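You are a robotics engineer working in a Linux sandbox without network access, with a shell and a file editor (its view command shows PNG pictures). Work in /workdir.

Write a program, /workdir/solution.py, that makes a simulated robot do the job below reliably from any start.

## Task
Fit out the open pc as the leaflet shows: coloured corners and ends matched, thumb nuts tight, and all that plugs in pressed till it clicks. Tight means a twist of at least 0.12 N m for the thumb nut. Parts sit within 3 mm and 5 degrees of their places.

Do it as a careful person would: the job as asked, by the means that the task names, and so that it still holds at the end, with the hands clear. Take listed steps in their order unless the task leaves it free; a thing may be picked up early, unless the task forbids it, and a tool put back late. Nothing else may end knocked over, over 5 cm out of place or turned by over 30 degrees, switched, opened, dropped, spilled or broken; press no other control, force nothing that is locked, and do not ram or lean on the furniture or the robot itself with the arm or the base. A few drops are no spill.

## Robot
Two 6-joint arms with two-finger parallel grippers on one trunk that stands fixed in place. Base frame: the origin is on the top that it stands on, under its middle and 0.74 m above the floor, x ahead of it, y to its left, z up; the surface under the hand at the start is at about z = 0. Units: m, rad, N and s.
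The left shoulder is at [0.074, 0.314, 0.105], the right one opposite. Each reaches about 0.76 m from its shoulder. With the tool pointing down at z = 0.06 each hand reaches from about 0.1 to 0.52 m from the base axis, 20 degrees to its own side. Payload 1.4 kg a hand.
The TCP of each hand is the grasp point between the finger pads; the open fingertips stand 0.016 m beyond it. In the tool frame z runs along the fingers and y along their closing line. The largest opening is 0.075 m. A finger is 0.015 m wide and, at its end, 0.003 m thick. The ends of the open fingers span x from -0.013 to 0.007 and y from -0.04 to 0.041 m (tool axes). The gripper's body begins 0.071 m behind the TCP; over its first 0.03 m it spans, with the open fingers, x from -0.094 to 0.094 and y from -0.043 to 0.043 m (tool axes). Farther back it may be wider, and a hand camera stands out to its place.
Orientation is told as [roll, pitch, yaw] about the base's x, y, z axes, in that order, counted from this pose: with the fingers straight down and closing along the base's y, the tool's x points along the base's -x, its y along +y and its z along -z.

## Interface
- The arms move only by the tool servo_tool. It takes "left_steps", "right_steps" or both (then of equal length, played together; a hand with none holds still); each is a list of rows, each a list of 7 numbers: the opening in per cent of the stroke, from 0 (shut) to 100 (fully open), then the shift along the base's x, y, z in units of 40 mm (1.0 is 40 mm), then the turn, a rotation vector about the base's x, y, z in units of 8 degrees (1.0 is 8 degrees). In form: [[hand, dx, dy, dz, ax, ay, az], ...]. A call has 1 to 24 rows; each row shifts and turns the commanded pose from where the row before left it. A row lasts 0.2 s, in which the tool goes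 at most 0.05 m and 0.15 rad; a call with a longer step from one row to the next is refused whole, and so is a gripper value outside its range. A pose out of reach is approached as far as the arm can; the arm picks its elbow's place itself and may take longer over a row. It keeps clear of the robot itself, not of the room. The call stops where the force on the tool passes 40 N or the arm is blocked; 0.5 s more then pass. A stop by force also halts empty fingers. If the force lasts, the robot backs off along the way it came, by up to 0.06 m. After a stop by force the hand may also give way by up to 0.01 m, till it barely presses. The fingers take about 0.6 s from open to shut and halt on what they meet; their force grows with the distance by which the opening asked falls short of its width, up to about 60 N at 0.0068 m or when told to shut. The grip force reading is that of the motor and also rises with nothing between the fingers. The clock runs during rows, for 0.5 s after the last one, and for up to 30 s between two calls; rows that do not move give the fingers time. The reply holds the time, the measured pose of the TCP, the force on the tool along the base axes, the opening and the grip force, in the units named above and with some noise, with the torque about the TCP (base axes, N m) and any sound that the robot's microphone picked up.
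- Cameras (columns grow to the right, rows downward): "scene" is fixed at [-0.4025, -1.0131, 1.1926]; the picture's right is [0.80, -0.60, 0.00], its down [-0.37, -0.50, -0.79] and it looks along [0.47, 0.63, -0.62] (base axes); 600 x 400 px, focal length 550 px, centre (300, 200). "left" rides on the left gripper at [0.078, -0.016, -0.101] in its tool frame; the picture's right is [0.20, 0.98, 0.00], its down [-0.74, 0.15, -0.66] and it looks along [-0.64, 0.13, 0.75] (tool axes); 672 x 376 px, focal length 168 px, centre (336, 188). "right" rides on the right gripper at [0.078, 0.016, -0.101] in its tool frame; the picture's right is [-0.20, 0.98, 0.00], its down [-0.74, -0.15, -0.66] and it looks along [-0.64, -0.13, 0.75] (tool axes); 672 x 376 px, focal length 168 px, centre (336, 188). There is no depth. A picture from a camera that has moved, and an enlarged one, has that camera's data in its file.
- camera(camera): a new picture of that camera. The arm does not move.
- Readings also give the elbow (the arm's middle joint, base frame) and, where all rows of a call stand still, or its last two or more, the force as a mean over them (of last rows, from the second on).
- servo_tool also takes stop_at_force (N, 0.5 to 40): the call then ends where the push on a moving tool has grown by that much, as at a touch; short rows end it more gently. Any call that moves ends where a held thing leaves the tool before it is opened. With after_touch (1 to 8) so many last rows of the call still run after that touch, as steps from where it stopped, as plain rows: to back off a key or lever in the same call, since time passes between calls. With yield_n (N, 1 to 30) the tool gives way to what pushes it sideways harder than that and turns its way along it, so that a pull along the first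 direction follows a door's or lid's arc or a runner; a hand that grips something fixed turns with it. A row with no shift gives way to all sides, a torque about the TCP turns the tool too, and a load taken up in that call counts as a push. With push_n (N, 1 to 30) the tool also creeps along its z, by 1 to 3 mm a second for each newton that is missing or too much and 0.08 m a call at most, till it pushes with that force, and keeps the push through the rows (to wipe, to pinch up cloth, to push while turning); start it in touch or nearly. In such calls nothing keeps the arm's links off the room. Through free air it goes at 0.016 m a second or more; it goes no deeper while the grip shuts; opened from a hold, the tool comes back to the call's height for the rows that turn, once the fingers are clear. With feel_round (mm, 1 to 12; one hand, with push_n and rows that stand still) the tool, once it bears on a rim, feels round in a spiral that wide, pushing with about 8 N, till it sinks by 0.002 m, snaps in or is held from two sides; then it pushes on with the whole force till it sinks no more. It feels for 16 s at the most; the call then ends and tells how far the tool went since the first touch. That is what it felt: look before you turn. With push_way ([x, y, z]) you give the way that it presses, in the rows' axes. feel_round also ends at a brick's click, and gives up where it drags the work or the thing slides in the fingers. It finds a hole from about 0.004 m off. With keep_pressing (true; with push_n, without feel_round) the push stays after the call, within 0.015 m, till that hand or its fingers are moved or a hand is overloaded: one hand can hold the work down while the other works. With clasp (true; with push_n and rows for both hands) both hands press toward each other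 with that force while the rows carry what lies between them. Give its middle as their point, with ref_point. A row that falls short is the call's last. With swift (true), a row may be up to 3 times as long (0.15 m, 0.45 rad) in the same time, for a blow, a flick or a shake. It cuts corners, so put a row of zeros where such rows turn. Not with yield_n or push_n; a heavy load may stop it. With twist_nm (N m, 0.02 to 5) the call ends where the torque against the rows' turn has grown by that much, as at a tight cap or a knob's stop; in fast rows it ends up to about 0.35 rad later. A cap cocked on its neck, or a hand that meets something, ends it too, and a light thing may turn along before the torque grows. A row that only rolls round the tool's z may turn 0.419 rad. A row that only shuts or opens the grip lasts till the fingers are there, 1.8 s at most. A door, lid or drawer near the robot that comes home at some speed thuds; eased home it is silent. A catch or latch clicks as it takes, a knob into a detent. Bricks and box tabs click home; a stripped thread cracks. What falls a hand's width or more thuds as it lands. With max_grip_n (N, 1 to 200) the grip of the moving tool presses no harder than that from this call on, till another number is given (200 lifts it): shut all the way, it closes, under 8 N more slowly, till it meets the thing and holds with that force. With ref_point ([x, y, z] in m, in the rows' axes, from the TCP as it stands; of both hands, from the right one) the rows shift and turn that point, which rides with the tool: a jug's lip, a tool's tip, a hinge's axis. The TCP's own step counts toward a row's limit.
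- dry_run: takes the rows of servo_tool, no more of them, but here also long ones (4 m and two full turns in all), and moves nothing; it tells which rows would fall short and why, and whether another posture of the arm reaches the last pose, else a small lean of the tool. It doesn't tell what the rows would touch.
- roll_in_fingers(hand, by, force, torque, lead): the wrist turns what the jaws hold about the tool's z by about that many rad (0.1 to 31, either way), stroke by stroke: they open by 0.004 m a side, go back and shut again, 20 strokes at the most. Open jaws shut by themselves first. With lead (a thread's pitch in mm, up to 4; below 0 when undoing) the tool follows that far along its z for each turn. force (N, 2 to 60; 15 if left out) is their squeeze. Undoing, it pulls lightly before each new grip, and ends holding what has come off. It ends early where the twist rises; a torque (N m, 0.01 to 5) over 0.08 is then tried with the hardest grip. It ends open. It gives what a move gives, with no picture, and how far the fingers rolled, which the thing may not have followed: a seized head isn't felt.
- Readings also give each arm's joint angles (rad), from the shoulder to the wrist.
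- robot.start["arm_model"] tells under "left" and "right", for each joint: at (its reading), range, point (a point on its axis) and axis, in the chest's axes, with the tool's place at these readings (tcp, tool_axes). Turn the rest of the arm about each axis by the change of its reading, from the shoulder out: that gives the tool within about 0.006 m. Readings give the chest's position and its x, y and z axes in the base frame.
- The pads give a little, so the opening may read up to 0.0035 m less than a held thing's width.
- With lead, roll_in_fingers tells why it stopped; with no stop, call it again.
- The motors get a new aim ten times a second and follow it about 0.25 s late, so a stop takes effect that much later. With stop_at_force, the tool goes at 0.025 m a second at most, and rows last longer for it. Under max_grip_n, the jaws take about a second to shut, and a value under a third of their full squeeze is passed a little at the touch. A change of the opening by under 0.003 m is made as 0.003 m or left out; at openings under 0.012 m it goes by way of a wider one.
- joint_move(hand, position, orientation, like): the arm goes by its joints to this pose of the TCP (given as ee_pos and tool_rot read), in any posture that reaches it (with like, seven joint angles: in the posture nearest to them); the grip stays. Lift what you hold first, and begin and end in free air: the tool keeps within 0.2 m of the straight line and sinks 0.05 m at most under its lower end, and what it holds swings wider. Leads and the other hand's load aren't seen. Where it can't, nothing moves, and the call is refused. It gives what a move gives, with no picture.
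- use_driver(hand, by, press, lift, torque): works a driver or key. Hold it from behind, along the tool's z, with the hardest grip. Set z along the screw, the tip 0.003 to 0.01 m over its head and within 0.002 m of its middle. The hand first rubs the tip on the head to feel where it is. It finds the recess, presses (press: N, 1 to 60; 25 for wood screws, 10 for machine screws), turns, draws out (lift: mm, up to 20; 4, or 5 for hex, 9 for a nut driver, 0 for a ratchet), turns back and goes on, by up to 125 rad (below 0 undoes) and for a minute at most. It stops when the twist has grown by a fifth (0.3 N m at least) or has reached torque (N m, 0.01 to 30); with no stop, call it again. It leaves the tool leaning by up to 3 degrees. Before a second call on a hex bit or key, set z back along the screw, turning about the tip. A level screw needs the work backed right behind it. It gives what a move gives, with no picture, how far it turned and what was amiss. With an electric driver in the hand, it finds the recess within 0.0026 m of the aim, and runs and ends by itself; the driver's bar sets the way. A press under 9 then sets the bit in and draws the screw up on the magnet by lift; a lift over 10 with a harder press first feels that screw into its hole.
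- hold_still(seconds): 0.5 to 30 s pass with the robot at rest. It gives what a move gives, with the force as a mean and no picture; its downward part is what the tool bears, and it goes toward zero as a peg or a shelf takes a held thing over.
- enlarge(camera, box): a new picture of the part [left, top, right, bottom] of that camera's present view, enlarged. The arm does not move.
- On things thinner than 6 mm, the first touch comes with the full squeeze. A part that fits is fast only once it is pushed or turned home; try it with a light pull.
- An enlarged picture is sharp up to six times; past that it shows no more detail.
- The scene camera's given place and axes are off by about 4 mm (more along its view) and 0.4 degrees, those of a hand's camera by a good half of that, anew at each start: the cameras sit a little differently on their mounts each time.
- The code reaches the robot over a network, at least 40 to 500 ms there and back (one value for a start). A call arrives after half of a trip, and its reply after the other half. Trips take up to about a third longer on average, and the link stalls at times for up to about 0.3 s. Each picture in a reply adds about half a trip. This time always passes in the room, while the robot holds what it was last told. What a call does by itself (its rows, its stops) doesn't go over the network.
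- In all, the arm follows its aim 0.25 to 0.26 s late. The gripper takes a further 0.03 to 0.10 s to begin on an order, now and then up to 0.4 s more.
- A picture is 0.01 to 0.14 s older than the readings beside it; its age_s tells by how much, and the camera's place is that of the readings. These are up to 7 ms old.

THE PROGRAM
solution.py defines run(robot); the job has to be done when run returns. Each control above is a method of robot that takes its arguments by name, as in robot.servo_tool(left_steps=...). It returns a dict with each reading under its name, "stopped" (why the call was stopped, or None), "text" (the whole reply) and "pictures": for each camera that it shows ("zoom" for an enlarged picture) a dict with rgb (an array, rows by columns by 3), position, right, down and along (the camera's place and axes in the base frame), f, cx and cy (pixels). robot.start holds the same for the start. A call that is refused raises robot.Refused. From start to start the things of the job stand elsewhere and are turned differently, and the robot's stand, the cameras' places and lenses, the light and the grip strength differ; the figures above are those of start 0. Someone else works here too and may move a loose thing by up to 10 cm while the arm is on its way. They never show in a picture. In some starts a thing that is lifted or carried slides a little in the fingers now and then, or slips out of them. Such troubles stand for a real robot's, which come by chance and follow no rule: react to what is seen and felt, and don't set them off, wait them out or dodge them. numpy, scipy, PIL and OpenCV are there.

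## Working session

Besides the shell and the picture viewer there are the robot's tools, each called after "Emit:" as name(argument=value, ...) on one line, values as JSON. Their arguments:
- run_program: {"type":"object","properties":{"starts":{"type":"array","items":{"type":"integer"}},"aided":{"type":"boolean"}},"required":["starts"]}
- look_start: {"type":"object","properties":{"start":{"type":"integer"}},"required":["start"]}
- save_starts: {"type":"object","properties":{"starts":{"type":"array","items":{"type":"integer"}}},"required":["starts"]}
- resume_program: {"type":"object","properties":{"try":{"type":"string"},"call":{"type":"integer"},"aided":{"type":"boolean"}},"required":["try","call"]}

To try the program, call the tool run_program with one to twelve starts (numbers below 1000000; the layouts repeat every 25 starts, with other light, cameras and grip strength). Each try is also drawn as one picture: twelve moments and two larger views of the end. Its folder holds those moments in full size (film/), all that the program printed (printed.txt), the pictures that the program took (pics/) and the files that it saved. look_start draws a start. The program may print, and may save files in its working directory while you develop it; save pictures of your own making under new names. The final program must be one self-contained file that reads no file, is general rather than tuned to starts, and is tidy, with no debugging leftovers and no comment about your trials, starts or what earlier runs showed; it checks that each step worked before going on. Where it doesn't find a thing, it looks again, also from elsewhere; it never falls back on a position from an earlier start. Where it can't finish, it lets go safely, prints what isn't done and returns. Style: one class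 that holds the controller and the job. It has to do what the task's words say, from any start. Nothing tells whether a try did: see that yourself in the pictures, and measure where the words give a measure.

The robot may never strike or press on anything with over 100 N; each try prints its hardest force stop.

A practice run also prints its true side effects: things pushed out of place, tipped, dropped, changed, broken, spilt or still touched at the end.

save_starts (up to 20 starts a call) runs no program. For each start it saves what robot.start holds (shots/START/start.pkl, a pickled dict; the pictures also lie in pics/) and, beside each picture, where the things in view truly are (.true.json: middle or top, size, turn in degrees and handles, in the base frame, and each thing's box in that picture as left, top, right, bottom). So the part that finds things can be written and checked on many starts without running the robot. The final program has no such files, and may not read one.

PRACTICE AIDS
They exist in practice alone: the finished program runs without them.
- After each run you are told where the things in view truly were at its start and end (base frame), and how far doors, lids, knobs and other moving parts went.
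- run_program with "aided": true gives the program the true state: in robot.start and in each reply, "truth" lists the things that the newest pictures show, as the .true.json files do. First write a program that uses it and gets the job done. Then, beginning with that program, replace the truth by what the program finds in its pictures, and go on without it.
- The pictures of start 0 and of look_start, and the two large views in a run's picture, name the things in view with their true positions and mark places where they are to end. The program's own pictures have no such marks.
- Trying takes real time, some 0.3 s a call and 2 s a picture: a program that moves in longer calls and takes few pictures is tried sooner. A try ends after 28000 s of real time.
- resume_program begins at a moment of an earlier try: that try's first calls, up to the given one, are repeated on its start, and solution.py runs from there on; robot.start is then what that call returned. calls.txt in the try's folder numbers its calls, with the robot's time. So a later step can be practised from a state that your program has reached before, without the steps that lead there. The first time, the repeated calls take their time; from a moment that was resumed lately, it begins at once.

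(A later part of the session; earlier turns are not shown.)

```bash
cd /workdir && cat src/a_head.py src/b_solids.py src/c_models.py
```

```text
"""Fits out the open PC as its leaflet shows, with two arms and their hand cameras.

Every thing is a small model of convex solids. The cameras lay these models on their pictures to
tell where things are, and the same models keep the hands clear of what stands around. Lengths are
in m, except in the models, which are in mm.
"""
import functools
import heapq
import itertools
import math
from types import SimpleNamespace as Record

import cv2
import numpy as np
from scipy.optimize import least_squares
from scipy.spatial import ConvexHull
from scipy.spatial.transform import Rotation

cv2.setNumThreads(1)
MM = 0.001
DEG = math.pi / 180
UP = np.array([0.0, 0.0, 1.0])
DOWNWARD = np.diag([-1.0, 1.0, -1.0])
X, Y, Z = range(3)


# ---------------------------------------------------------------- poses (singly or in stacks)

def spin(axis, angle):
    angle = np.asarray(angle, float)
    i, j = (axis + 1) % 3, (axis + 2) % 3
    out = np.zeros(angle.shape + (3, 3))
    out[..., axis, axis] = 1
    out[..., i, i] = out[..., j, j] = np.cos(angle)
    out[..., j, i] = np.sin(angle)
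    out[..., i, j] = -out[..., j, i]
    return out


def exp_rot(vector):
    return Rotation.from_rotvec(vector).as_matrix()


def log_rot(matrix):
    return Rotation.from_matrix(matrix).as_rotvec()


def pose(rotation=np.eye(3), position=(0, 0, 0)):
    out = np.zeros(np.broadcast_shapes(np.shape(rotation)[:-2], np.shape(position)[:-1]) + (4, 4))
    out[..., :3, :3], out[..., :3, 3], out[..., 3, 3] = rotation, position, 1
    return out


def inverse(frame):
    back = np.swapaxes(frame[..., :3, :3], -1, -2)
    return pose(back, -(back @ frame[..., :3, 3:])[..., 0])


def apply(frame, points):
    """Points in a frame's axes, told in its parent's."""
    turned = np.asarray(points, float) @ np.swapaxes(frame[..., :3, :3], -1, -2)
    stacked = frame.ndim > 2 and np.ndim(points) > 1
    return turned + (frame[..., None, :3, 3] if stacked else frame[..., :3, 3])


def shifted(frame, shift):
    return pose(frame[..., :3, :3], frame[..., :3, 3] + shift)


def nudged(frame, step):
    """The frame after a small step (turn, shift) in its own axes."""
    return frame @ pose(exp_rot(step[..., :3]), step[..., 3:])


def gap(start, end):
    """The step (turn, shift) in start's axes that leads to end."""
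    between = inverse(start) @ end
    return np.concatenate([log_rot(between[..., :3, :3]), between[..., :3, 3]], -1)


def length(vector):
    return np.linalg.norm(vector, axis=-1)


def unit(vector):
    return np.asarray(vector, float) / np.maximum(length(vector), 1e-12)[..., None]


def axes_from(along, across):
    """The rotation whose z is along and whose y is as near to across as may be."""
    along = unit(along)
    first = unit(np.cross(across, along))
    return np.stack(np.broadcast_arrays(first, np.cross(along, first), along), -1)


def doubt(degrees, millimetres):
    """The covariance of a step, from its spreads about and along the axes."""
    return np.diag(np.r_[np.ones(3) * degrees * DEG, np.ones(3) * millimetres * MM] ** 2)

# ---------------------------------------------------------------- shapes

# Paints: log brightness against the table, two log colour ratios, and how far each may stray.
PAINTS = {
    "any": (0.0, 0.0, 0.0, 9.0, 9.0),
    "table": (-0.05, 0.0, 0.0, 0.4, 0.06),
    "black": (-1.45, 0.02, -0.01, 0.55, 0.18),
    "slate": (-0.75, 0.0, 0.02, 0.42, 0.1),
    "finger": (-1.15, 0.02, -0.03, 0.5, 0.13),
    "metal": (-0.3, 0.04, 0.0, 0.75, 0.19),
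    "white": (-0.15, 0.05, -0.05, 0.5, 0.15),
    "paper": (0.15, 0.022, -0.043, 0.3, 0.035),
    "green": (-0.9, -0.58, -0.36, 0.55, 0.3),
    "blue": (-1.0, -0.55, 0.6, 0.7, 0.3),
    "red": (-0.8, 0.9, -0.07, 0.6, 0.28),
    "purple": (-0.9, 0.37, 0.55, 0.6, 0.22),
    "yellow": (-0.4, 0.24, -1.2, 0.6, 0.38),
    "ochre": (-0.7, 0.19, -0.65, 0.5, 0.27),
    "pink": (-0.35, 0.32, 0.03, 0.55, 0.13),
}
PAINT_NAMES = list(PAINTS)
PAINT_TABLE = np.array(list(PAINTS.values()), np.float32)


def hull(paint, points):
    """A convex solid from its corners in mm: its planes and the edges between them."""
    points = np.asarray(points, float) * MM
    found = ConvexHull(points)
    planes, face = [], []
    for equation in found.equations:
        same = [i for i, p in enumerate(planes) if p[:3] @ equation[:3] > 1 - 1e-7]
        face.append(same[0] if same else len(planes))
        if not same:
            planes.append(equation)
    edges = [(*np.delete(found.simplices[i], k), face[i], face[j])
             for i, near in enumerate(found.neighbors) for k, j in enumerate(near)
             if i < j and face[i] != face[j]]
    return Record(paint=PAINT_NAMES.index(paint), points=points, planes=np.array(planes),
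                  edges=np.array(edges))


def box(paint, xs, ys, zs):
    return [hull(paint, list(itertools.product(xs, ys, zs)))]


def rod(paint, x, y, rings, sides=16, axis=2):
    """A round solid through (x, y) from rings of (height, radius), along z or another axis."""
    turn = np.arange(sides) * 2 * math.pi / sides
    points = [(x + r * math.cos(t), y + r * math.sin(t), z) for z, r in rings for t in turn]
    return [hull(paint, np.array(points)[:, {0: [2, 0, 1], 1: [0, 2, 1], 2: [0, 1, 2]}[axis]])]


def prism(paint, corners, zs):
    return [hull(paint, [(x, y, z) for x, y in corners for z in zs])]


def walls(paint, xs, ys, zs, thick):
    """An open frame with these outer bounds."""
    (x0, x1), (y0, y1) = xs, ys
    return (box(paint, (x0, x0 + thick), ys, zs) + box(paint, (x1 - thick, x1), ys, zs)
            + box(paint, xs, (y0, y0 + thick), zs) + box(paint, xs, (y1 - thick, y1), zs))


def skin(solids, spacing):
    """Points spread over the solids' faces, about this far apart."""
    points = []
    for solid in solids:
        for corners in solid.points[ConvexHull(solid.points).simplices]:
            count = int(length(corners - np.roll(corners, 1, 0)).max() / spacing * 1.5) + 1
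            shares = np.array([(i, j, count - i - j) for i in range(count + 1) for j in range(count + 1 - i)])
            points.append(shares / count @ corners)
    points = np.concatenate([s.points for s in solids] + points)
    return points[np.sort(np.unique(np.round(points / spacing), axis=0, return_index=True)[1])]


def body(solids):
    """Solids joined into one rigid shape, with flat tables of their edges."""
    points = np.concatenate([s.points for s in solids])
    low, high = points.min(0), points.max(0)
    bulk = [hull("any", points / MM)]
    return Record(
        solids=solids, low=low, high=high, middle=(low + high) / 2, foot=points[points[:, Z] < low[Z] + 7 * MM] * [1, 1, 0],
        templates={}, bulk=bulk, skin=skin(bulk, max(6 * MM, length(high - low) / 16)),
        ends=np.concatenate([s.points[s.edges[:, :2]] for s in solids]),
        normals=np.concatenate([s.planes[s.edges[:, 2:], :3] for s in solids]),
        owner=np.concatenate([np.full(len(s.edges), i) for i, s in enumerate(solids)]),
        corners=np.array([list(itertools.product(*zip(s.points.min(0), s.points.max(0))))
                          for s in solids]))


SIGNS = list(itertools.product((1, -1), (1, -1)))
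FIRM = 35.5    # N, a little under the force at which the arms stop by themselves
SOCKET = (50.1, 44.6)
STUDS = [(SOCKET[0] + 37.5 * i, SOCKET[1] + 37.5 * j) for i, j in SIGNS]


def span(middle, half):
    return middle - half, middle + half


def pc_shape():
    """The case and its board, in mm: x away from the robot, y to the left."""
    x, y = SOCKET
    solids = walls("black", (-110, 110), (-143, 143), (0, 33.8), 2.5)
    solids += box("metal", (-107.5, 107.5), (-140.5, 140.5), (0, 6))
    solids += box("green", (-103.3, 103.3), (-57.5, 137), (10.4, 12))
    solids += box("blue", (-27, -19.4), (22, 115.4), (12, 20))
    solids += box("white", (-79.2, -71.5), (78.3, 111.3), (12, 20))
    solids += box("ochre", span(x, 17.1), span(y, 17.1), (12, 19))
    solids += prism("yellow", [(33.3, 77.7), (17, 77.7), (17, 61.4)], (12, 12.2))
    for i, j in SIGNS:
        solids += box("black", (x + 19.3 * i, x + 22.3 * i), (y + 13.2 * j, y + 22.3 * j), (12, 21.8))
        solids += box("black", (x + 13.2 * i, x + 22.3 * i), (y + 19.3 * j, y + 22.3 * j), (12, 21.8))
    for x, y in [(5.1 + 11 * k, 99.7) for k in range(9)] + [(-56.1, 73.7 + 12 * k) for k in range(4)]:
        solids += rod("metal", x, y, [(12, 3.05), (18.7, 3.05)], 12)
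    for x, y in STUDS:
        solids += rod("ochre", x, y, [(12, 4.15), (26.8, 4.15)], 12)
        solids += rod("metal", x, y, [(26.8, 2.55), (38.5, 2.55), (40.3, 1.3)], 12)
    for y in (-20.8, -46.7):
        solids += box("black", (-48, 92.1), span(y, 4.3), (12, 20))
        solids += box("white", (92.1, 98.1), span(y, 4.3), (12, 23.6))
    for y in (-82.7, -118.7):
        solids += walls("black", (-104.1, 1.4), span(y, 8), (6, 28), 1.6)
        solids += box("yellow", (1.4, 4.2), span(y, 8), (6, 28))
        solids += box("black", (-102.5, -49), span(y, 6.4), (6, 11)) + box("black", (-4, -0.2), span(y, 6.4), (6, 11))
    solids += walls("metal", (11, 103.6), (-129.2, -72.1), (6, 20), 1.7)
    solids += walls("black", (18.6, 81.6), (111.7, 133.9), (12, 28), 1.7)
    solids += walls("black", (-96.7, -59.7), (-52.4, -15.4), (12, 18.2), 1.7)
    return body(solids)


def rack_shape():
    """The slotted foam holder."""
    solids = box("pink", (-135, 135), (-80, 80), (0, 8))
    for x in (-118, -74, -28, 28):
        solids += box("pink", span(x, 14.5), (-74.5, 74.5), (8, 17))
    for x in (71, 117):
        solids += walls("pink", span(x, 11.5), (-57, 57), (8, 28), 4)
    return body(solids)


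def mat_shape():
    """The pegged foam holder."""
    solids = box("pink", (-100, 100), (-50, 50), (0, 8)) + box("pink", (-68, -42), (-34, -8), (8, 20))
    solids += walls("pink", (16.4, 84.2), (-39.4, -12.6), (8, 20), 4)
    for x in (-78, -34, 10, 54):
        solids += rod("white", x, 30.4, [(8, 2), (18.5, 2)], 8)
    return body(solids)


def leaflet_shape():
    """A leaflet leaning back, from the middle of its foot."""
    return body([hull("paper", [(x + k, y, z) for x, z in ((0, 0), (157, 271)) for y in (-211, 211) for k in (0, 2)])])


# The parts, each turned as it sits in the PC, with its origin under the middle of what plugs in.

def processor_shape():
    return body(box("green", (-18.8, 18.8), (-18.8, 18.8), (0, 2)) + box("metal", (-17.4, 17.4), (-17.4, 17.4), (2, 4.7))
                + prism("yellow", [(-16.6, 16.6), (-3.4, 16.6), (-16.6, 3.4)], (4.7, 4.8)))


def large_sink_shape():
    solids = box("metal", (-17, 17), (-17, 17), (0, 2.7)) + box("metal", (-45, 45), (-45, 45), (2.7, 5.7))
    for k in range(14):
        solids += box("metal", (-28, 28), span(-27 + 54 * k / 13, 1), (5.7, 27.6))
    for i, j in SIGNS:
        solids += rod("any", 37.5 * i, 37.5 * j, [(5.7, 3.6), (5.8, 3.6)])
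        solids += rod("black", 22.5 * i, 22.5 * j, [(27.6, 2), (32, 2), (34.8, 0.7)], 12)
    return body(solids)


def nut_shape():
    return body(rod("yellow", 0, 0, [(0, 5.4), (26.1, 5.4)], 24) + rod("yellow", 0, 0, [(26.1, 8.3), (38, 8.3)], 24))


def cooler_fan_shape():
    solids = box("black", (-28, 28), (-28, 28), (0, 15))
    solids += rod("any", 0, 0, [(-0.05, 26), (15.05, 26)], 32) + rod("red", 0, 0, [(-0.1, 11), (15.1, 11)], 24)
    for i, j in SIGNS:
        solids += rod("any", 22.5 * i, 22.5 * j, [(-0.05, 2.5), (15.05, 2.5)], 12)
    return body(solids)


def case_fan_shape():
    return body(box("black", (-28, 28), (-7.5, 7.5), (0, 56)) + rod("any", 0, 28, [(-7.55, 26), (7.55, 26)], 32, Y)
                + rod("white", 0, 28, [(-7.6, 11), (7.6, 11)], 24, Y))


def small_sink_shape():
    solids = box("blue", (-15, 15), (-15, 15), (0, 3))
    for k in range(7):
        solids += box("blue", (-15, 15), span(-13.8 + 4.6 * k, 1.2), (3, 20))
    return body(solids)


def memory_shape():
    return body(box("red", (-66, 44.2), (-3.3, 3.3), (6.1, 35.5)) + box("white", (44.2, 66), (-3.5, 3.5), (6.1, 35.5))
                + box("yellow", (-65.7, 65.7), (-0.8, 0.8), (0, 6.1)))


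def graphics_shape():
    solids = box("black", (-0.8, 0.8), (-66, 66.5), (6.7, 61)) + box("yellow", (-0.8, 0.8), (-42.7, 42.7), (0, 6.7))
    solids += box("purple", (-13.4, -0.8), (-61.3, 48.1), (7.5, 60.2)) + box("metal", (-14.8, 3.3), (66.5, 67.7), (6.7, 64.7))
    solids += rod("black", -11.4, 33.5, [(-13.5, 22.1), (-13.4, 22.1)], 24, X)
    return body(solids + rod("metal", -11.4, 33.5, [(-13.6, 8.2), (-13.5, 8.2)], 16, X))


def network_shape():
    solids = box("green", (-0.8, 0.8), (-34.9, 40.3), (6.7, 52.8)) + box("yellow", (-0.8, 0.8), (-12.3, 12.3), (0, 6.7))
    solids += box("green", (-9.2, -0.8), (-26.8, 13.7), (8.7, 52.1)) + box("metal", (-14.8, 3.3), (40.3, 41.5), (6.7, 56.7))
    return body(solids + box("metal", (-12.4, -0.8), (18.3, 40.3), (7, 26.4)))


def drive_shape():
    solids = box("metal", (-49.9, 49.9), (-4.7, 4.7), (4.8, 70.6)) + box("black", (3, 43), (-2.8, 2.8), (0, 4.8))
    return body(solids + box("black", (-49.9, 26.1), (-4.7, 4.7), (70.6, 74.1))
                + box("yellow", (26.1, 49.9), (-4.7, 4.7), (70.6, 74.1)))


def supply_shape():
    solids = box("slate", (-42.5, 42.5), (-25, 25), (0, 55)) + box("white", (-34, 34), (-25.1, 25.1), (18, 40))
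    for k in range(-5, 6):
        solids += box("black", span(6.7 * k, 1.5), (-17, 17), (55, 55.1))
    return body(solids)


def site(x, y, z, axis, width, depth):
    """A place to grip: its middle, the axis along which the jaws close, its width, how far the tips go past it."""
    return Record(point=np.array([x, y, z]) * MM, axis=axis, width=width * MM, depth=depth * MM)


def kind(name, shape, marks, seats=(), sites=(), entry=0, symmetry=1, doubles=(), heights=(0, 8), rests=(0,),
         stands=False, base=None, force=6, clicks=False, proud=0):
    """A kind of thing.

    marks are the paints by which it is spotted, doubles the quarter turns after which it looks much
    the same, heights those of what it may rest on and rests its leans about y there. It enters its
    seats in the PC, or on another part as its base, over entry mm, in any of symmetry turns, and is
    pressed with up to force N; a nut then stands proud mm over its seat. One that stands can be set down."""
    turns = pose(spin(Z, np.arange(symmetry) * 2 * math.pi / symmetry))
    return Record(name=name, shape=shape, marks=marks, seats=np.array(seats) * MM, entry=entry * MM, turns=turns,
                  grips=grips_of(shape, sites, turns), doubles=doubles, heights=heights,
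                  rests=spin(Y, np.array(rests) * DEG), leans=int(any(rests)), stands=stands, base=base,
                  force=force, clicks=clicks, proud=proud * MM, slant=(12 if proud else 4) * DEG)


def tumbled(kind):
    """The same kind of thing after a fall: it may lie on any side, and in the PC as well."""
    sides = np.r_[kind.rests, spin(Y, np.array([0, 90, -90, 180]) * DEG), spin(X, np.array([90, -90]) * DEG)]
    return Record(**{**vars(kind), "rests": sides[:10], "leans": 2, "heights": (0, 0, 8, 12, 20, 30)})


def part_kinds():
    """The parts in the leaflet's order."""
    return [
        kind("processor", processor_shape(), ["yellow"], [(*SOCKET, 19)],
             [site(0, 0, 0.8, axis, 38, depth) for axis in (X, Y) for depth in (2.5, 4.5)],
             entry=3, doubles=(1, 2, 3), heights=(20,), stands=True),
        kind("large heat sink", large_sink_shape(), ["metal"], [(*SOCKET, 24)],
             [site(0, 0, 18, axis, 56, 7) for axis in (X, Y)],
             entry=14, symmetry=2, doubles=(1,), heights=(0,), stands=True),
        kind("thumb nut", nut_shape(), ["yellow"], [(*stud, 29.8) for stud in STUDS],
             [site(0, 0, 32, Y, 17.2, 4.5), site(0, 0, 9, Y, 11, 3.5), site(0, 0, 14, Y, 11, 3.5)],
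             entry=10.5, symmetry=12, doubles=(2,), heights=(0, 0, 8), rests=(83,), force=2, proud=4.2),
        kind("red cooler fan", cooler_fan_shape(), ["red"], [(*SOCKET, 51.6)],
             [site(0, 0, 8, Y, 56, 4)], entry=7, symmetry=4, stands=True, base="large heat sink",
             force=FIRM, clicks=True),
        kind("small heat sink", small_sink_shape(), ["blue"], [(-78.2, -33.9, 13)],
             [site(0, 0, 13, axis, 30, 5) for axis in (X, Y)], entry=5.2, symmetry=2, doubles=(1,), stands=True,
             force=FIRM, clicks=True),
        kind("case fan", case_fan_shape(), ["black"], [(50.1, 122.8, 12)],
             [site(0, 0, 44, X, 56, 8)] + [site(x, 0, 47, Y, 15, 9) for x in (0, 20)] + [site(20, 0, 14, Y, 15, 6)],
             entry=16, symmetry=2, heights=(8,), force=FIRM),
        kind("memory module", memory_shape(), ["red"], [(22.05, y, 13.5) for y in (-20.8, -46.7)],
             [site(x, 0, 26, Y, 6.6, 8) for x in (0, -20, 20, -48, 48)], entry=6.5, doubles=(2,), heights=(11,),
             force=FIRM, clicks=True),
        kind("network card", network_shape(), ["green"], [(-75.35, 94.8, 13.5)],
             [site(-4.15, y, 39, X, 9.9, 8) for y in (0, -16)]
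             + [site(-2, 0, 26.25, Z, 52.5, 5), site(-2, 26, 29.55, Z, 45.9, 5), site(-2, -23, 29.55, Z, 45.9, 5)],
             entry=6.5, doubles=(1, 2, 3), heights=(0, 10), rests=(0, -90, -90), force=FIRM, clicks=True),
        kind("graphics card", graphics_shape(), ["black", "purple", "yellow"], [(-23.2, 68.7, 13.5)],
             [site(-6.25, y, 46, X, 14.1, 9) for y in (0, -22, 22, -48)]
             + [site(-3, y, 30.25, Z, 60.5, 6) for y in (0, -32, 32)]
             + [site(-3, y, 33.55, Z, 53.9, 5) for y in (-54, 54)],
             entry=6.5, doubles=(2,), heights=(0, 10), rests=(0, -90, -90), force=FIRM, clicks=True),
        kind("disk drive", drive_shape(), ["yellow"], [(-51.35, y, 6.2) for y in (-82.7, -118.7)],
             [site(x, 0, 58, Y, 9.4, 10) for x in (0, -16, 16, -32, 32)] + [site(x, 0, 24, Y, 9.4, 10) for x in (-30, 0, 30)],
             entry=22, doubles=(2,), heights=(8,), force=FIRM, clicks=True),
        kind("power supply", supply_shape(), ["slate", "black"], [(57.3, -100.65, 6)],
             [site(x, 0, 42, Y, 50, 9) for x in (0, -16, 16)], entry=14, symmetry=2, heights=(0,), stands=True, force=FIRM),
    ]


def holder_kinds():
    return [kind(name, shape, ["pink"], doubles=(2,), heights=(0,))
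            for name, shape in (("slotted holder", rack_shape()), ("pegged holder", mat_shape()))]
```

```bash
cd /workdir && cat src/d_vision.py
```

```text
# ---------------------------------------------------------------- seeing shapes

def project(view, points):
    """Pixels (from the picture's corner) of points given in the camera's axes."""
    depth = np.maximum(points[..., 2:], 1e-3)
    return points[..., :2] / depth * view.f + view.centre


def rays(view, pixels):
    flat = (np.asarray(pixels, float) - view.centre) / view.f
    return np.concatenate([flat, np.ones(flat.shape[:-1] + (1,))], -1)


def sample(image, pixels):
    """The image's values at rows of pixels."""
    at = (pixels - 0.5).astype(np.float32)
    values = cv2.remap(image, at[..., 0], at[..., 1], cv2.INTER_LINEAR, borderMode=cv2.BORDER_REPLICATE)
    return values.astype(np.float32)


def tones(rgb, white):
    """Log brightness and log colour ratios, all zero for the table's own grey."""
    scaled = np.log(rgb / white.astype(np.float32) + 0.08) - np.float32(math.log(1.08))
    red, green, blue = scaled[..., 0], scaled[..., 1], scaled[..., 2]
    return np.stack([(red + green + blue) / 3, red - green, blue - green], -1)


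def likeness(tone, paint):
    """How well tones match a paint, from 0 to 1."""
    spec = PAINT_TABLE[paint]
    off = ((tone[..., 0] - spec[..., 0]) / spec[..., 3]) ** 2
    off += ((tone[..., 1] - spec[..., 1]) ** 2 + (tone[..., 2] - spec[..., 2]) ** 2) / spec[..., 4] ** 2
    return 1 / (1 + (off / 3) ** 2)


def cast(view, scene, pixels):
    """What the pixels see of a scene, a list of (shape, its pose in the camera's axes)."""
    direction = rays(view, pixels)
    count = len(direction)
    hit = Record(depth=np.full(count, np.inf), thing=np.full(count, -1), solid=np.full(count, -1),
                 paint=np.zeros(count, int), normal=np.zeros((count, 3)))
    for index, (shape, frame) in enumerate(scene):
        eye = inverse(frame)[:3, 3]
        local = direction @ frame[:3, :3]
        corners = apply(frame, shape.corners)
        flat = project(view, corners)
        low, high = flat.min(1), flat.max(1)
        inside = ((pixels[:, 0] >= low[:, :1]) & (pixels[:, 0] <= high[:, :1])
                  & (pixels[:, 1] >= low[:, 1:]) & (pixels[:, 1] <= high[:, 1:]))
        for k in np.nonzero(inside.any(1) & (corners[..., 2].max(1) > 0))[0]:
            chosen, solid = np.nonzero(inside[k])[0], shape.solids[k]
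            slope = local[chosen] @ solid.planes[:, :3].T
            slope[np.abs(slope) < 1e-12] = 1e-12
            reach = -(solid.planes[:, :3] @ eye + solid.planes[:, 3]) / slope
            entry = np.where(slope < 0, reach, -np.inf)
            near, far = entry.max(1), np.where(slope > 0, reach, np.inf).min(1)
            won = (near <= far) & (near > 0) & (near < hit.depth[chosen])
            chosen = chosen[won]
            hit.depth[chosen], hit.thing[chosen], hit.solid[chosen] = near[won], index, k
            hit.paint[chosen] = solid.paint
            hit.normal[chosen] = solid.planes[entry[won].argmax(1), :3] @ frame[:3, :3].T
    return hit


def outline(view, scene, most=500, spacing=7.0):
    """Points on the edges of the scene's first shape that show in the view, with the paints beside them."""
    shape, frame = scene[0]
    ends = apply(frame, shape.ends)
    normals = shape.normals @ frame[:3, :3].T
    facing = np.einsum("eij,ej->ei", normals, unit(ends.mean(1))) < 0
    smooth = np.einsum("ej,ej->e", normals[:, 0], normals[:, 1]) > 0.8
    wanted = np.where(smooth, facing[:, 0] != facing[:, 1], facing.any(1))
    index = np.nonzero(wanted & (ends[..., 2].max(1) > 0.02))[0]
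    flat = project(view, np.concatenate([ends[index, :, :2], np.maximum(ends[index, :, 2:], 0.02)], -1))
    counts = np.minimum(np.linalg.norm(flat[:, 1] - flat[:, 0], axis=1) / spacing, 400)
    counts = (counts + (index * 0.618) % 1).astype(int)
    edge = np.repeat(index, counts)
    part = (np.arange(len(edge)) - np.repeat(np.cumsum(counts) - counts, counts) + 0.5) / np.repeat(counts, counts)
    points = ends[edge, 0] + part[:, None] * (ends[edge, 1] - ends[edge, 0])
    pixels = project(view, points)
    keep = np.nonzero((points[:, 2] > 0.02) & (pixels > 5).all(1) & (pixels < view.size - 5).all(1))[0]
    keep = keep[::max(1, len(keep) // (3 * most))]
    edge, points, pixels = edge[keep], points[keep], pixels[keep]
    along = unit(project(view, points + 1e-4 * unit(ends[edge, 1] - ends[edge, 0])) - pixels)
    across = along[:, ::-1] * [1, -1]
    hit = cast(view, scene, np.concatenate([pixels + k * across for k in (-2.5, -0.3, 0.3, 2.5)]))
    depth, thing, solid, paint = (a.reshape(4, -1) for a in (hit.depth, hit.thing, hit.solid, hit.paint))
    normal = hit.normal.reshape(4, -1, 3)
    level = np.abs(depth[1:3] - points[:, 2]) < 1.5 * MM
    seen = ((thing[1:3] == 0) & (solid[1:3] == shape.owner[edge]) & level).any(0)
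    seen &= (depth[1:3] > points[:, 2] - 1.5 * MM).all(0)
    plain = (paint[0] == paint[1]) & (paint[2] == paint[3])
    crease = (normal[1] * normal[2]).sum(1) < 0.7
    keep = np.nonzero(seen & plain & ((paint[1] != paint[2]) | crease))[0]
    if len(keep) > most:
        keep = keep[np.linspace(0, len(keep) - 1, most).astype(int)]
    return Record(local=apply(inverse(frame), points[keep]), pixels=pixels[keep], across=across[keep],
                  along=along[keep], paints=paint[1:3, keep].T, edge=edge[keep])


def find_edges(view, marks, reach, most=4):
    """For each outline point the likeliest picture edges across it: their offsets and merits."""
    steps = np.arange(-reach - 4, reach + 5)
    line = marks.pixels[:, None] + steps[:, None] * marks.across[:, None]
    profile = sum(sample(view.rgb, line + k * marks.along[:, None]) for k in (-2.0, 0.0, 2.0)) / 3
    slope = np.linalg.norm(profile[:, 5:-3] - profile[:, 3:-5], axis=2)
    before = tones((profile[:, 1:-7] + profile[:, 2:-6]) / 2, view.white)
    after = tones((profile[:, 6:-2] + profile[:, 7:-1]) / 2, view.white)
    change = after - before
    contrast = np.minimum(np.linalg.norm(change, axis=2), 2.5 * slope / (profile[:, 4:-4].mean(2) + 12))
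    first, second = marks.paints[:, :1], marks.paints[:, 1:]
    merit = contrast ** 2 / (contrast ** 2 + 0.15 ** 2) * likeness(before, first) * likeness(after, second)
    expected = PAINT_TABLE[second, :3] - PAINT_TABLE[first, :3]
    expected[..., 0] *= np.abs(expected[..., 0]) > 0.7
    size = np.linalg.norm(expected, axis=2)
    agree = (change * expected).sum(2) / (size + 1e-6) / (np.linalg.norm(change, axis=2) + 1e-6)
    known = (first > 0) & (second > 0) & (size > 0.3)
    merit *= np.where(known, np.clip(0.25 + 1.5 * agree, 0.03, 1), 1)
    peak = np.zeros(slope.shape, bool)
    peak[:, 1:-1] = (slope[:, 1:-1] >= slope[:, :-2]) & (slope[:, 1:-1] > slope[:, 2:])
    merit *= peak & (line[:, 4:-4] > 2).all(2) & (line[:, 4:-4] < view.size - 2).all(2)
    best = np.clip(np.argsort(-merit, 1)[:, :most], 1, slope.shape[1] - 2)
    left, mid, right = (np.take_along_axis(slope, best + k, 1) for k in (-1, 0, 1))
    offset = best - reach + np.clip(0.5 * (left - right) / np.minimum(left - 2 * mid + right, -1e-6), -0.5, 0.5)
    return offset, np.take_along_axis(merit, best, 1)


def edge_motion(view, frame, marks):
    """Pixels that each outline point moves across its edge per step of the shape in its own axes."""
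    points = apply(frame, marks.local)
    depth = points[:, 2:]
    pull = np.c_[marks.across, -(marks.across * points[:, :2]).sum(1, keepdims=True) / depth] * view.f / depth
    pull = pull @ frame[:3, :3]
    return np.c_[np.cross(marks.local, pull), pull]


def fit(views, shape, guess, spread, others=(), rounds=3, most=400):
    """Lays a shape's edges on those of the views.

    guess is its pose and spread the covariance of a step from there; others are shapes with poses
    that may hide it or lie behind it. Gives the pose, what the views tell of it, and the share of
    its edges that were found."""
    prior = np.linalg.inv(spread)
    frame, unsure = guess, spread
    out = Record(pose=guess, information=np.zeros((6, 6)), found=0.0, count=0)
    for turn in range(rounds):
        rows, offsets, merits = [], [], []
        for view in views:
            to_camera = inverse(view.pose)
            scene = [(s, to_camera @ f) for s, f in [(shape, frame), *view.own, *others]]
            marks = outline(view, scene, most)
            if len(marks.edge) < 6:
                continue
            motion = edge_motion(view, scene[0][1], marks)
            sway = np.sqrt(np.einsum("ni,ij,nj->n", motion, unsure, motion))
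            reach = int(np.clip(2.5 * np.percentile(sway, 80) + 3, 6, 70))
            offset, merit = find_edges(view, marks, reach, 6)
            rows.append(motion)
            offsets.append(offset)
            merits.append(merit)
        if not rows:
            return out
        motion, offset, merit = np.concatenate(rows), np.concatenate(offsets), np.concatenate(merits)
        step, information, found = settle(motion, offset, merit, prior, gap(guess, frame), unsure, turn == 0)
        frame = nudged(frame, step)
        out = Record(pose=frame, information=information, found=found, count=len(motion))
        if turn > 0 and np.abs(motion @ step).max() < 1.0:
            break
        moved = np.outer(step, step) * 0.1
        unsure = np.linalg.inv(prior + information / 25) + moved
    return out


def settle(motion, offset, merit, prior, drift, unsure, search):
    """The step that brings most outline points onto good edges, tried from several beginnings."""
    sway = math.sqrt(np.einsum("ni,ij,nj->", motion, unsure, motion) / len(motion))
    steps = np.zeros((1, 6))
    if search and sway > 1.5:
        root = np.linalg.cholesky(unsure)
        _, modes = np.linalg.eigh(root.T @ motion.T @ motion @ root)
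        grid = np.linspace(-2.6, 2.6, int(np.clip(2.2 * sway, 7, 27)) // 2 * 2 + 1)
        trial = np.array(list(itertools.product(grid, grid))) @ (root @ modes[:, -2:]).T
        some = slice(None, None, max(1, len(motion) // 150))
        miss = offset[some] - (trial @ motion[some].T)[..., None]
        score = (merit[some] / (1 + (miss / max(2.0, 0.25 * sway)) ** 2)).max(2).mean(1)
        score = score.reshape(len(grid), -1).astype(np.float32)
        tops = np.nonzero((score >= cv2.dilate(score, np.ones((3, 3)))).ravel())[0]
        steps = np.r_[steps, trial[tops[np.argsort(-score.ravel()[tops])[:4]]]]
    share = min(1.0, 40 / len(motion))
    width = max(0.4 * sway, 2.0)
    for _ in range(16):
        miss = offset - (steps @ motion.T)[..., None]
        pull = merit * np.exp(-0.5 * (miss / width) ** 2)
        total = pull.sum(2) + 0.12
        weight = pull.sum(2) / total * share / width ** 2
        target = (pull * miss).sum(2) / total * share / width ** 2
        information = (motion.T * weight[:, None]) @ motion
        slope = target @ motion - (steps + drift) @ prior
        steps = steps + np.linalg.solve(information + prior, slope[..., None])[..., 0]
        width = max(0.75 * width, 1.0)
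    miss = offset - (steps @ motion.T)[..., None]
    found = (merit * np.exp(-0.5 * (miss / 1.5) ** 2)).max(2).mean(1)
    best = np.argmax(found - 0.004 * np.einsum("si,ij,sj->s", steps + drift, prior, steps + drift))
    return steps[best], information[best], float(found[best])



def root(information, floor):
    """Weights for a step, from what is known of it and the least doubt that remains."""
    return np.linalg.cholesky(np.linalg.inv(np.linalg.inv(information + np.eye(6)) + floor)).T


def on_level(view, pixels, height):
    """Where the rays of these pixels reach this height."""
    direction = rays(view, pixels) @ view.pose[:3, :3].T
    return view.pose[:3, 3] + direction * (height - view.pose[2, 3]) / np.minimum(direction[:, 2:], -1e-3)


def shown(view, points):
    """The share of these points that lie in the view."""
    pixels = project(view, apply(inverse(view.pose), points))
    return ((pixels > 0) & (pixels < view.size)).all(-1).mean(-1)


def table_colour(views):
    """The colour in which a camera shows the grey table, from the pixels that look at its near part."""
    colours = []
    for view in views:
        ends = on_level(view, pixel_grid(view.size, 6).reshape(-1, 2), 0)
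        colours.append(view.rgb[3::6, 3::6].reshape(-1, 3)[(np.abs(ends[:, :2] - [0.24, 0]) < [0.22, 0.6]).all(1)])
    colours = np.concatenate(colours).astype(np.float32)
    white = np.full(3, 140.0)
    for brightness, colour in ((0.8, 0.25), (0.6, 0.15), (0.5, 0.08), (0.4, 0.05)):
        tone = tones(colours, white)
        white = np.median(colours[(np.abs(tone[:, 0]) < brightness) & (length(tone[:, 1:]) < colour)], 0)
    return white
```

```bash
cd /workdir && cat src/d_vision2.py
```

```text
# ---------------------------------------------------------------- finding shapes

PROBES = 40
SEARCH_ORDER = ["red", "blue", "green", "metal", "slate", "black", "yellow"]
DIRECTIONS = np.array([(math.sqrt(1 - z * z) * math.cos(2.4 * k), math.sqrt(1 - z * z) * math.sin(2.4 * k), z)
                       for k, z in enumerate(np.linspace(-0.99, 0.99, 80))])


def pixel_grid(size, step):
    return np.stack(np.meshgrid(*[np.arange(step / 2, n, step) for n in size]), -1)


def template(shape, direction):
    """What a shape shows from one side: points on its faces, just outside it, and on and along its edges."""
    if direction not in shape.templates:
        extent = length(shape.high - shape.low)
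        distance = max(0.3, 1.5 * extent)
        camera = pose(axes_from(-DIRECTIONS[direction], [1, 2, 3]), shape.middle + distance * DIRECTIONS[direction])
        view = Record(f=260 * distance / extent, centre=np.full(2, 150.0), size=np.full(2, 300))
        scene = [(shape, inverse(camera))]
        pixels = pixel_grid(view.size, 5).reshape(-1, 2)
        hit = cast(view, scene, pixels)
        painted = np.nonzero(hit.paint)[0]
        painted = painted[np.argsort(hit.paint[painted], kind="stable")]
        weights = np.cumsum(np.bincount(hit.paint)[hit.paint[painted]] ** -0.55)
        faces = painted[np.searchsorted(weights, (np.arange(PROBES) + 0.5) / PROBES * weights[-1])]
        marks = outline(view, scene, 400, 3.0)
        pick = lambda among: among[np.linspace(0, len(among) - 1, PROBES).astype(int)]
        beyond = cast(view, scene, np.concatenate([marks.pixels + k * marks.across for k in (-3, 3)])).thing < 0
        rim = pick(np.nonzero(beyond)[0])
        rim, outward = rim % len(marks.edge), np.where(rim < len(marks.edge), -1, 1)[:, None]
        edges = np.r_[rim[::2], pick(np.arange(len(marks.edge)))[::2]]
        along = unit(np.diff(shape.ends[marks.edge[edges]], axis=1)[:, 0])
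        shape.templates[direction] = (
            np.r_[apply(camera, rays(view, pixels[faces]) * hit.depth[faces, None]),
                  marks.local[rim] + (3 * MM + 0.02 * extent) * outward * marks.across[rim] @ camera[:3, :2].T,
                  marks.local[edges], marks.local[edges] + MM * along].astype(np.float32),
            np.r_[hit.paint[faces], marks.paints[rim].max(1)])
    return shape.templates[direction]


def sketch(view, step=2):
    """A coarse version of a view: its tones, the run of its edges, and the depth of what is known in it."""
    tone = tones(cv2.GaussianBlur(view.rgb, (0, 0), 0.4 * step).astype(np.float32), view.white)
    dx, dy = (cv2.Sobel(tone, -1, *order, scale=step / 16) for order in ((1, 0), (0, 1)))
    xx, yy, xy = (dx * dx).sum(2), (dy * dy).sum(2), (dx * dy).sum(2)
    field = np.dstack([yy - xx, -2 * xy, xx + yy]) / (xx + yy + 0.04 ** 2)[..., None]
    size = view.size // step
    tone, field = (cv2.resize(image, tuple(size), interpolation=cv2.INTER_AREA) for image in (tone, field))
    spread = cv2.GaussianBlur(field, (0, 0), 1.6)
    layers = np.dstack([tone, spread[..., :2] / (spread[..., 2:] + 0.12), np.full(size[::-1], 9, np.float32)])
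    plain = (likeness(tone, PAINT_NAMES.index("table")) > 0.5) & (field[..., 2] < 0.25)
    return Record(pose=view.pose, f=view.f / step, centre=view.centre / step, size=size, plain=plain,
                  layers=layers.astype(np.float16))


def cover(view, scene):
    """Enters known things into a sketch's depth."""
    pixels = pixel_grid(view.size, 2)
    hit = cast(view, [(shape, inverse(view.pose) @ frame) for shape, frame in scene], pixels.reshape(-1, 2))
    depth = np.minimum(hit.depth, 9).reshape(pixels.shape[:2]).astype(np.float32)
    depth = cv2.resize(depth, tuple(view.size), interpolation=cv2.INTER_NEAREST)
    view.layers[..., 5] = np.minimum(view.layers[..., 5], depth)


def read_layers(view, local):
    """A sketch's layers behind points in the camera's axes, their pixels, and whether they show."""
    pixels = local[..., :2] / np.maximum(local[..., 2:], np.float32(1e-3)) * np.float32(view.f) + np.float32(view.centre)
    column, row = (np.clip(pixels[..., k], 0, view.size[k] - 1).astype(np.int32) for k in (0, 1))
    values = view.layers.reshape(-1, 6).take(row * view.size[0] + column, 0).astype(np.float32)
    inside = (np.abs(pixels[..., 0] - column) < 1) & (np.abs(pixels[..., 1] - row) < 1)
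    return values, pixels, inside & (local[..., 2] < values[..., 5] + 0.008) & (local[..., 2] > 0.02)


def resemblance(views, shape, frames, most=4):
    """How well the shape at each of these poses matches the best placed sketches, from 0 to 1."""
    middles = apply(frames, shape.middle)
    corners = apply(frames, shape.middle + 0.3 * (shape.high - shape.low) * [[1, 1, 1], [1, -1, 1], [-1, 1, 1], [-1, -1, 1]])
    worth = np.zeros((len(views), len(frames)))
    for k, view in enumerate(views):
        local = apply(inverse(view.pose), corners)
        steep = unit(view.pose[:3, 3] - middles)[:, Z]
        worth[k] = read_layers(view, local)[2].mean(1) * np.minimum(view.f / np.abs(local[:, 0, Z]) / 600, 1) * (0.4 + steep)
    worth *= worth >= np.sort(worth, 0)[-min(most, len(views))]
    total, weight = np.zeros(len(frames)), np.full(len(frames), 0.15)
    for view, own in zip(views, worth):
        chosen = np.nonzero(own > 0.1)[0]
        if len(chosen) == 0:
            continue
        seen = (inverse(view.pose) @ frames[chosen]).astype(np.float32)
        sides, index = np.unique(((inverse(seen)[:, :3, 3] - shape.middle) @ DIRECTIONS.T).argmax(1), return_inverse=True)
        points, paints = (np.array(column)[index] for column in zip(*[template(shape, side) for side in sides]))
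        values, pixels, shows = read_layers(view, apply(seen, points))
        face, rim, edge, ahead = (slice(k * PROBES, (k + 1) * PROBES) for k in range(4))
        like = likeness(values[:, :2 * PROBES], paints)
        dx, dy = np.moveaxis(pixels[:, ahead] - pixels[:, edge], -1, 0)
        run = (values[:, edge, 3] * (dx * dx - dy * dy) + values[:, edge, 4] * 2 * dx * dy) / (dx * dx + dy * dy + 1e-9)
        spill = like[:, rim] * (1 - likeness(np.zeros(3), paints[:, rim]))
        colour, spill, run = ((value * shows[:, part]).sum(1) / (shows[:, part].sum(1) + 2)
                              for value, part in ((like[:, face], face), (spill, rim), (run, edge)))
        share = own[chosen] * shows.mean(1)
        total[chosen] += share * colour ** 1.5 * (1 - 0.7 * spill) * (0.2 + np.maximum(run, -0.1))
        weight[chosen] += share
    return total / weight


def hints(views, paint, allowed, random, count):
    """Rays through pixels of this paint that nothing known explains and that end at allowed places."""
    eyes, ways = [], []
    for view in views:
        rows, columns = np.nonzero(~view.plain & (view.layers[..., 5] > 1))
        like = likeness(view.layers[rows, columns].astype(np.float32), paint) > 0.6
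        rows, columns = rows[like], columns[like]
        pixels = np.c_[columns, rows][random.permutation(len(rows))[:3000]] + 0.5
        pixels = pixels[allowed(on_level(view, pixels, 0.02))]
        ways.append(rays(view, pixels) @ view.pose[:3, :3].T)
        eyes.append(np.tile(view.pose[:3, 3], (len(pixels), 1)))
    eyes, ways = np.concatenate(eyes), np.concatenate(ways)
    chosen = random.integers(len(eyes), size=count) if len(eyes) else []
    return eyes[chosen], ways[chosen]


def thin_out(frames, scores, shape, count, apart):
    """Indices of the best poses, no two of which put the shape in nearly the same place."""
    left, kept = np.argsort(-scores)[:1500], []
    ends = apply(frames, [shape.low, shape.high])
    while len(left) and len(kept) < count:
        kept.append(left[0])
        left = left[length(ends[left] - ends[left[0]]).max(1) > apart]
    return kept


def search(views, kind, allowed, random, tries=6000):
    """Poses at which the sketches may show this kind of thing, with their scores, the best first."""
    shape, frames = kind.shape, []
    for paint in kind.marks:
        eyes, ways = hints(views, PAINT_NAMES.index(paint), allowed, random, tries // len(kind.marks))
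        own = skin([s for s in shape.solids if PAINT_NAMES[s.paint] == paint], 4 * MM)
        turn = spin(Z, random.uniform(-math.pi, math.pi, len(eyes))) @ random.choice(kind.rests, len(eyes))
        turn = exp_rot(random.normal(size=(len(eyes), 3)) * min(kind.leans, 1) * 0.12) @ turn if len(eyes) else turn
        floor = (shape.bulk[0].points @ turn[:, Z].T).min(0) - random.choice(kind.heights, len(eyes)) * MM
        marks = np.einsum("nij,nj->ni", turn, random.choice(own, len(eyes)))
        ends = eyes + ways * ((marks[:, Z] - floor - eyes[:, Z]) / np.minimum(ways[:, Z], -1e-3))[:, None]
        frames.append(pose(turn, ends - marks))
    frames = np.concatenate(frames)
    frames = frames[allowed(apply(frames, shape.middle))]
    if len(frames) == 0:
        return frames, np.zeros(0)
    scores = resemblance(views, shape, frames, 3)
    size = length(shape.high - shape.low)
    for keep, brood, sway in ((150, 8, 1), (80, 12, 0.8), (50, 16, 0.6), (30, 20, 0.45), (20, 24, 0.3), (16, 24, 0.2)):
        best = thin_out(frames, scores, shape, keep, 0.008 + 0.2 * size * sway)
        parents = np.repeat(frames[best], brood, 0)
        steps = random.normal(size=(len(parents), 6)) * sway * (random.random((len(parents), 6)) < 0.6)
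        turn = exp_rot(steps[:, :3] * [0.15 * kind.leans, 0.15 * kind.leans, 0.2]) @ parents[:, :3, :3]
        middles = apply(parents, shape.middle) + steps[:, 3:] * (0.003 + 0.04 * size) * [1, 1, 0.5]
        young = pose(turn, middles - turn @ shape.middle)
        young[:, Z, 3] -= apply(young, shape.bulk[0].points)[..., Z].min(1) - np.clip(
            apply(young, shape.bulk[0].points)[..., Z].min(1), -2 * MM, (max(kind.heights) + 2) * MM)
        frames = np.r_[frames[best], young[allowed(middles)]]
        scores = resemblance(views, shape, frames)
    best = thin_out(frames, scores, shape, 30, 0.008)
    return frames[best], scores[best]


def about(frame, spread):
    """The covariance of a step in a frame's own axes, from that of a step of its parent."""
    back = frame[:3, :3].T
    carry = np.block([[back, np.zeros((3, 3))], [-back @ np.cross(np.eye(3), frame[:3, 3]), back]])
    return carry @ spread @ carry.T


def resting(frame, point, degrees, millimetres):
    """The covariance of a step in a frame's own axes, from spreads in the room's axes at a point of it."""
    return about(pose(frame[:3, :3], -frame[:3, :3] @ point), doubt(degrees, millimetres))


def turned(frame, point, angle):
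    """The frame turned about the upright line through one of its points."""
    pivot = pose(position=apply(frame, point))
    return pivot @ pose(spin(Z, angle)) @ inverse(pivot) @ frame


def mistakable(kind, frame):
    """The poses for which this one is easily taken: the same thing turned round."""
    marked = np.concatenate([s.points for s in kind.shape.solids if PAINT_NAMES[s.paint] == kind.marks[0]])
    pivots = [kind.shape.middle] + [(marked.min(0) + marked.max(0)) / 2] * int(kind.shape.high[X] > 0.06)
    return [turned(frame, pivot, k * math.pi / 2) for pivot in pivots for k in kind.doubles]


def weigh(views, kind, guess, others, millimetres=4):
    """Fits a thing to each of the views that show it best; gives the mean pose and how well it fits."""
    shape = kind.shape
    middle = apply(guess, shape.middle)
    points = apply(guess, shape.skin[::len(shape.skin) // 24 + 1])
    worth = [read_layers(view.sketch, apply(inverse(view.pose), points))[2].mean() ** 2
             * min(1.5, view.f / length(middle - view.pose[:3, 3]) / 1000) for view in views]
    lean = 4 if kind.leans else 0.7
    spread = resting(guess, shape.middle, [lean, lean, 4], [millimetres, millimetres, 2.5])
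    floor = resting(guess, shape.middle, 0.5, 2.0 if len(views) > 1 else 0.05)
    total, pull, found, weight = np.linalg.inv(spread) / 9, np.zeros(6), 0, 0.2
    for k in np.argsort(worth)[::-1][:3]:
        if worth[k] > 0.15:
            result = fit([views[k]], shape, guess, spread, others, 3, 200)
            weights = root(result.information, floor)
            information = weights.T @ weights * result.found
            total, pull = total + information, pull + information @ gap(guess, result.pose)
            found, weight = found + worth[k] * result.found, weight + worth[k]
    frame = nudged(guess, np.linalg.solve(total, pull))
    return Record(pose=frame, found=found / weight, look=resemblance([v.sketch for v in views], shape, frame[None])[0])


def overlap(shape, frame, scene):
    """The share of a shape that lies well inside the things of a scene."""
    points = apply(frame, shape.middle + 0.6 * (shape.skin - shape.middle))
    inside = [room_beside(other.solids, apply(inverse(place), points)) < -MM for other, place in scene
              if length(apply(place, other.middle) - apply(frame, shape.middle)) < 0.25]
    return np.any(inside, 0).mean() if inside else 0.0


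def detect(views, kind, allowed, scene, random):
    """The likeliest thing of this kind that the views show and that is not in the scene yet, or None."""
    merit = lambda seen: seen.found * math.sqrt(max(seen.look, 0)) * (overlap(kind.shape, seen.pose, scene) < 0.3)
    sightings = []
    for _ in range(2):
        tried = np.array([apply(seen.pose, kind.shape.middle) for seen in sightings[:1]] + [9 * UP])
        frames, scores = search([view.sketch for view in views], kind,
                                lambda p: allowed(p) & (length(p[:, None] - tried).min(1) > 0.07 * len(sightings[:1])), random)
        sightings += [weigh(views, kind, frame, scene) for frame in frames[:5]]
        sightings.sort(key=merit, reverse=True)
        if not sightings or merit(sightings[0]) > 0.33:
            break
    if sightings:
        sightings += [weigh(views, kind, frame, scene) for frame in mistakable(kind, sightings[0].pose)]
        best = max(sightings, key=merit)
        best.merit = merit(best)
        return best if best.merit > 0.08 else None


def clutter(views, places):
    """How high things stand at these places that are neither the bare table nor known."""
    heights, standing = np.zeros(len(places)), np.arange(len(places))
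    masks = [(cv2.erode(np.uint8(view.layers[..., 5] > 1), np.ones((5, 5))) > 0,
              cv2.erode(np.uint8(view.plain), np.ones((2, 2))) == 0) for view in views]
    for height in (0.005, 0.025, 0.045, 0.065, 0.085):
        seen, taken = np.zeros((2, len(standing)))
        for view, (unknown, marked) in zip(views, masks):
            local = apply(inverse(view.pose), places[standing] + height * UP)
            _, pixels, shows = read_layers(view, local)
            column, row = np.clip(pixels, 0, view.size - 1).astype(int).T
            weight = shows * unknown[row, column] * np.minimum(1, 0.3 / np.maximum(local[:, Z], 0.01)) ** 2
            seen, taken = seen + weight, taken + weight * marked[row, column]
        standing = standing[taken > 0.8 * seen + 0.2]
        heights[standing] = height + 0.01
    return heights


def hunt(views, shape, guess, spread, others, random):
    """Searches the views for a shape as far as spread allows, and fits it."""
    coarse = [sketch(view, 4) for view in views]
    for view, own in zip(views, coarse):
        cover(own, view.own + others)
    scale = np.linalg.cholesky(spread).T
    steps = random.normal(size=(1500, 6)) * 1.2
    for keep, sway in ((60, 0.45), (40, 0.3), (20, 0.2), (10, 0.12), (3, 0)):
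        frames = nudged(guess, steps @ scale)
        scores = resemblance(coarse, shape, frames) * np.exp(-0.008 * (steps ** 2).sum(1))
        kept = thin_out(frames, scores, shape, keep, 0.03 * length(shape.high - shape.low))
        steps = np.r_[steps[kept], np.repeat(steps[kept], 14, 0) + random.normal(size=(14 * len(kept), 6)) * sway]
    return max((fit(views, shape, frame, spread / 9, others, 5) for frame in frames[kept]), key=lambda seen: seen.found)


def home_in(views, shape, guess, spread, others, random, enough=0.45, wider=1):
    """Fits a shape to the views; where its edges are not found at once, searches for a clearly better pose."""
    near = fit(views, shape, guess, spread, others, 5)
    if near.found >= enough:
        return near
    far = hunt(views, shape, guess, spread * wider ** 2, others, random)
    return far if far.found > 1.1 * near.found else near


def register(view, shape, frame, point, others, random):
    """Moves a view's camera so that a known shape shows in it at its pose, most truly near a point."""
    spread = resting(frame, apply(inverse(frame), point), [0.4, 0.4, 0.8], [3, 3, 2])
    seen = home_in([view], shape, frame, spread, others, random, 0.3, 1.5)
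    shift = frame @ inverse(seen.pose)
    trace('   register', view.arm.name, 'found %.2f' % seen.found, log_rot(shift[:3, :3]) / DEG, (apply(shift, point) - point) / MM, level=1.5)  #dbg
    view.pose, view.tool = shift @ view.pose, shift @ view.tool
    view.own = [(view.own[0][0], view.tool)] + view.own[1:]
    return seen.found


def bedded(kind, frame, eye):
    """The pose with its tilt and its distance from an eye put right, where such a thing would rest near there."""
    ups = kind.rests[:, Z]
    up = ups[(ups @ frame[Z, :3]).argmax()]
    middle = apply(frame, kind.shape.middle)
    if not kind.leans:
        turn = exp_rot(np.cross(frame[:3, :3] @ up, UP)) @ frame[:3, :3]
        frame = pose(turn, middle - turn @ kind.shape.middle)
    lowest = apply(frame, kind.shape.bulk[0].points)[:, Z].min()
    rise = min(np.r_[0, kind.heights] * MM - lowest, key=abs)
    return shifted(frame, rise * (eye - middle) / (eye - middle)[Z]) if lowest < 0 or abs(rise) < 4 * MM else frame


def aligned(kind, frame, like):
    """Of the poses in which a thing looks the same, the one nearest to like."""
    same = frame @ (kind.turns if len(kind.turns) <= 4 else pose(spin(Z, np.arange(360) * DEG)))
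    return same[np.einsum("nij,ij->n", same[:, :3, :3], like[:3, :3]).argmax()]
```

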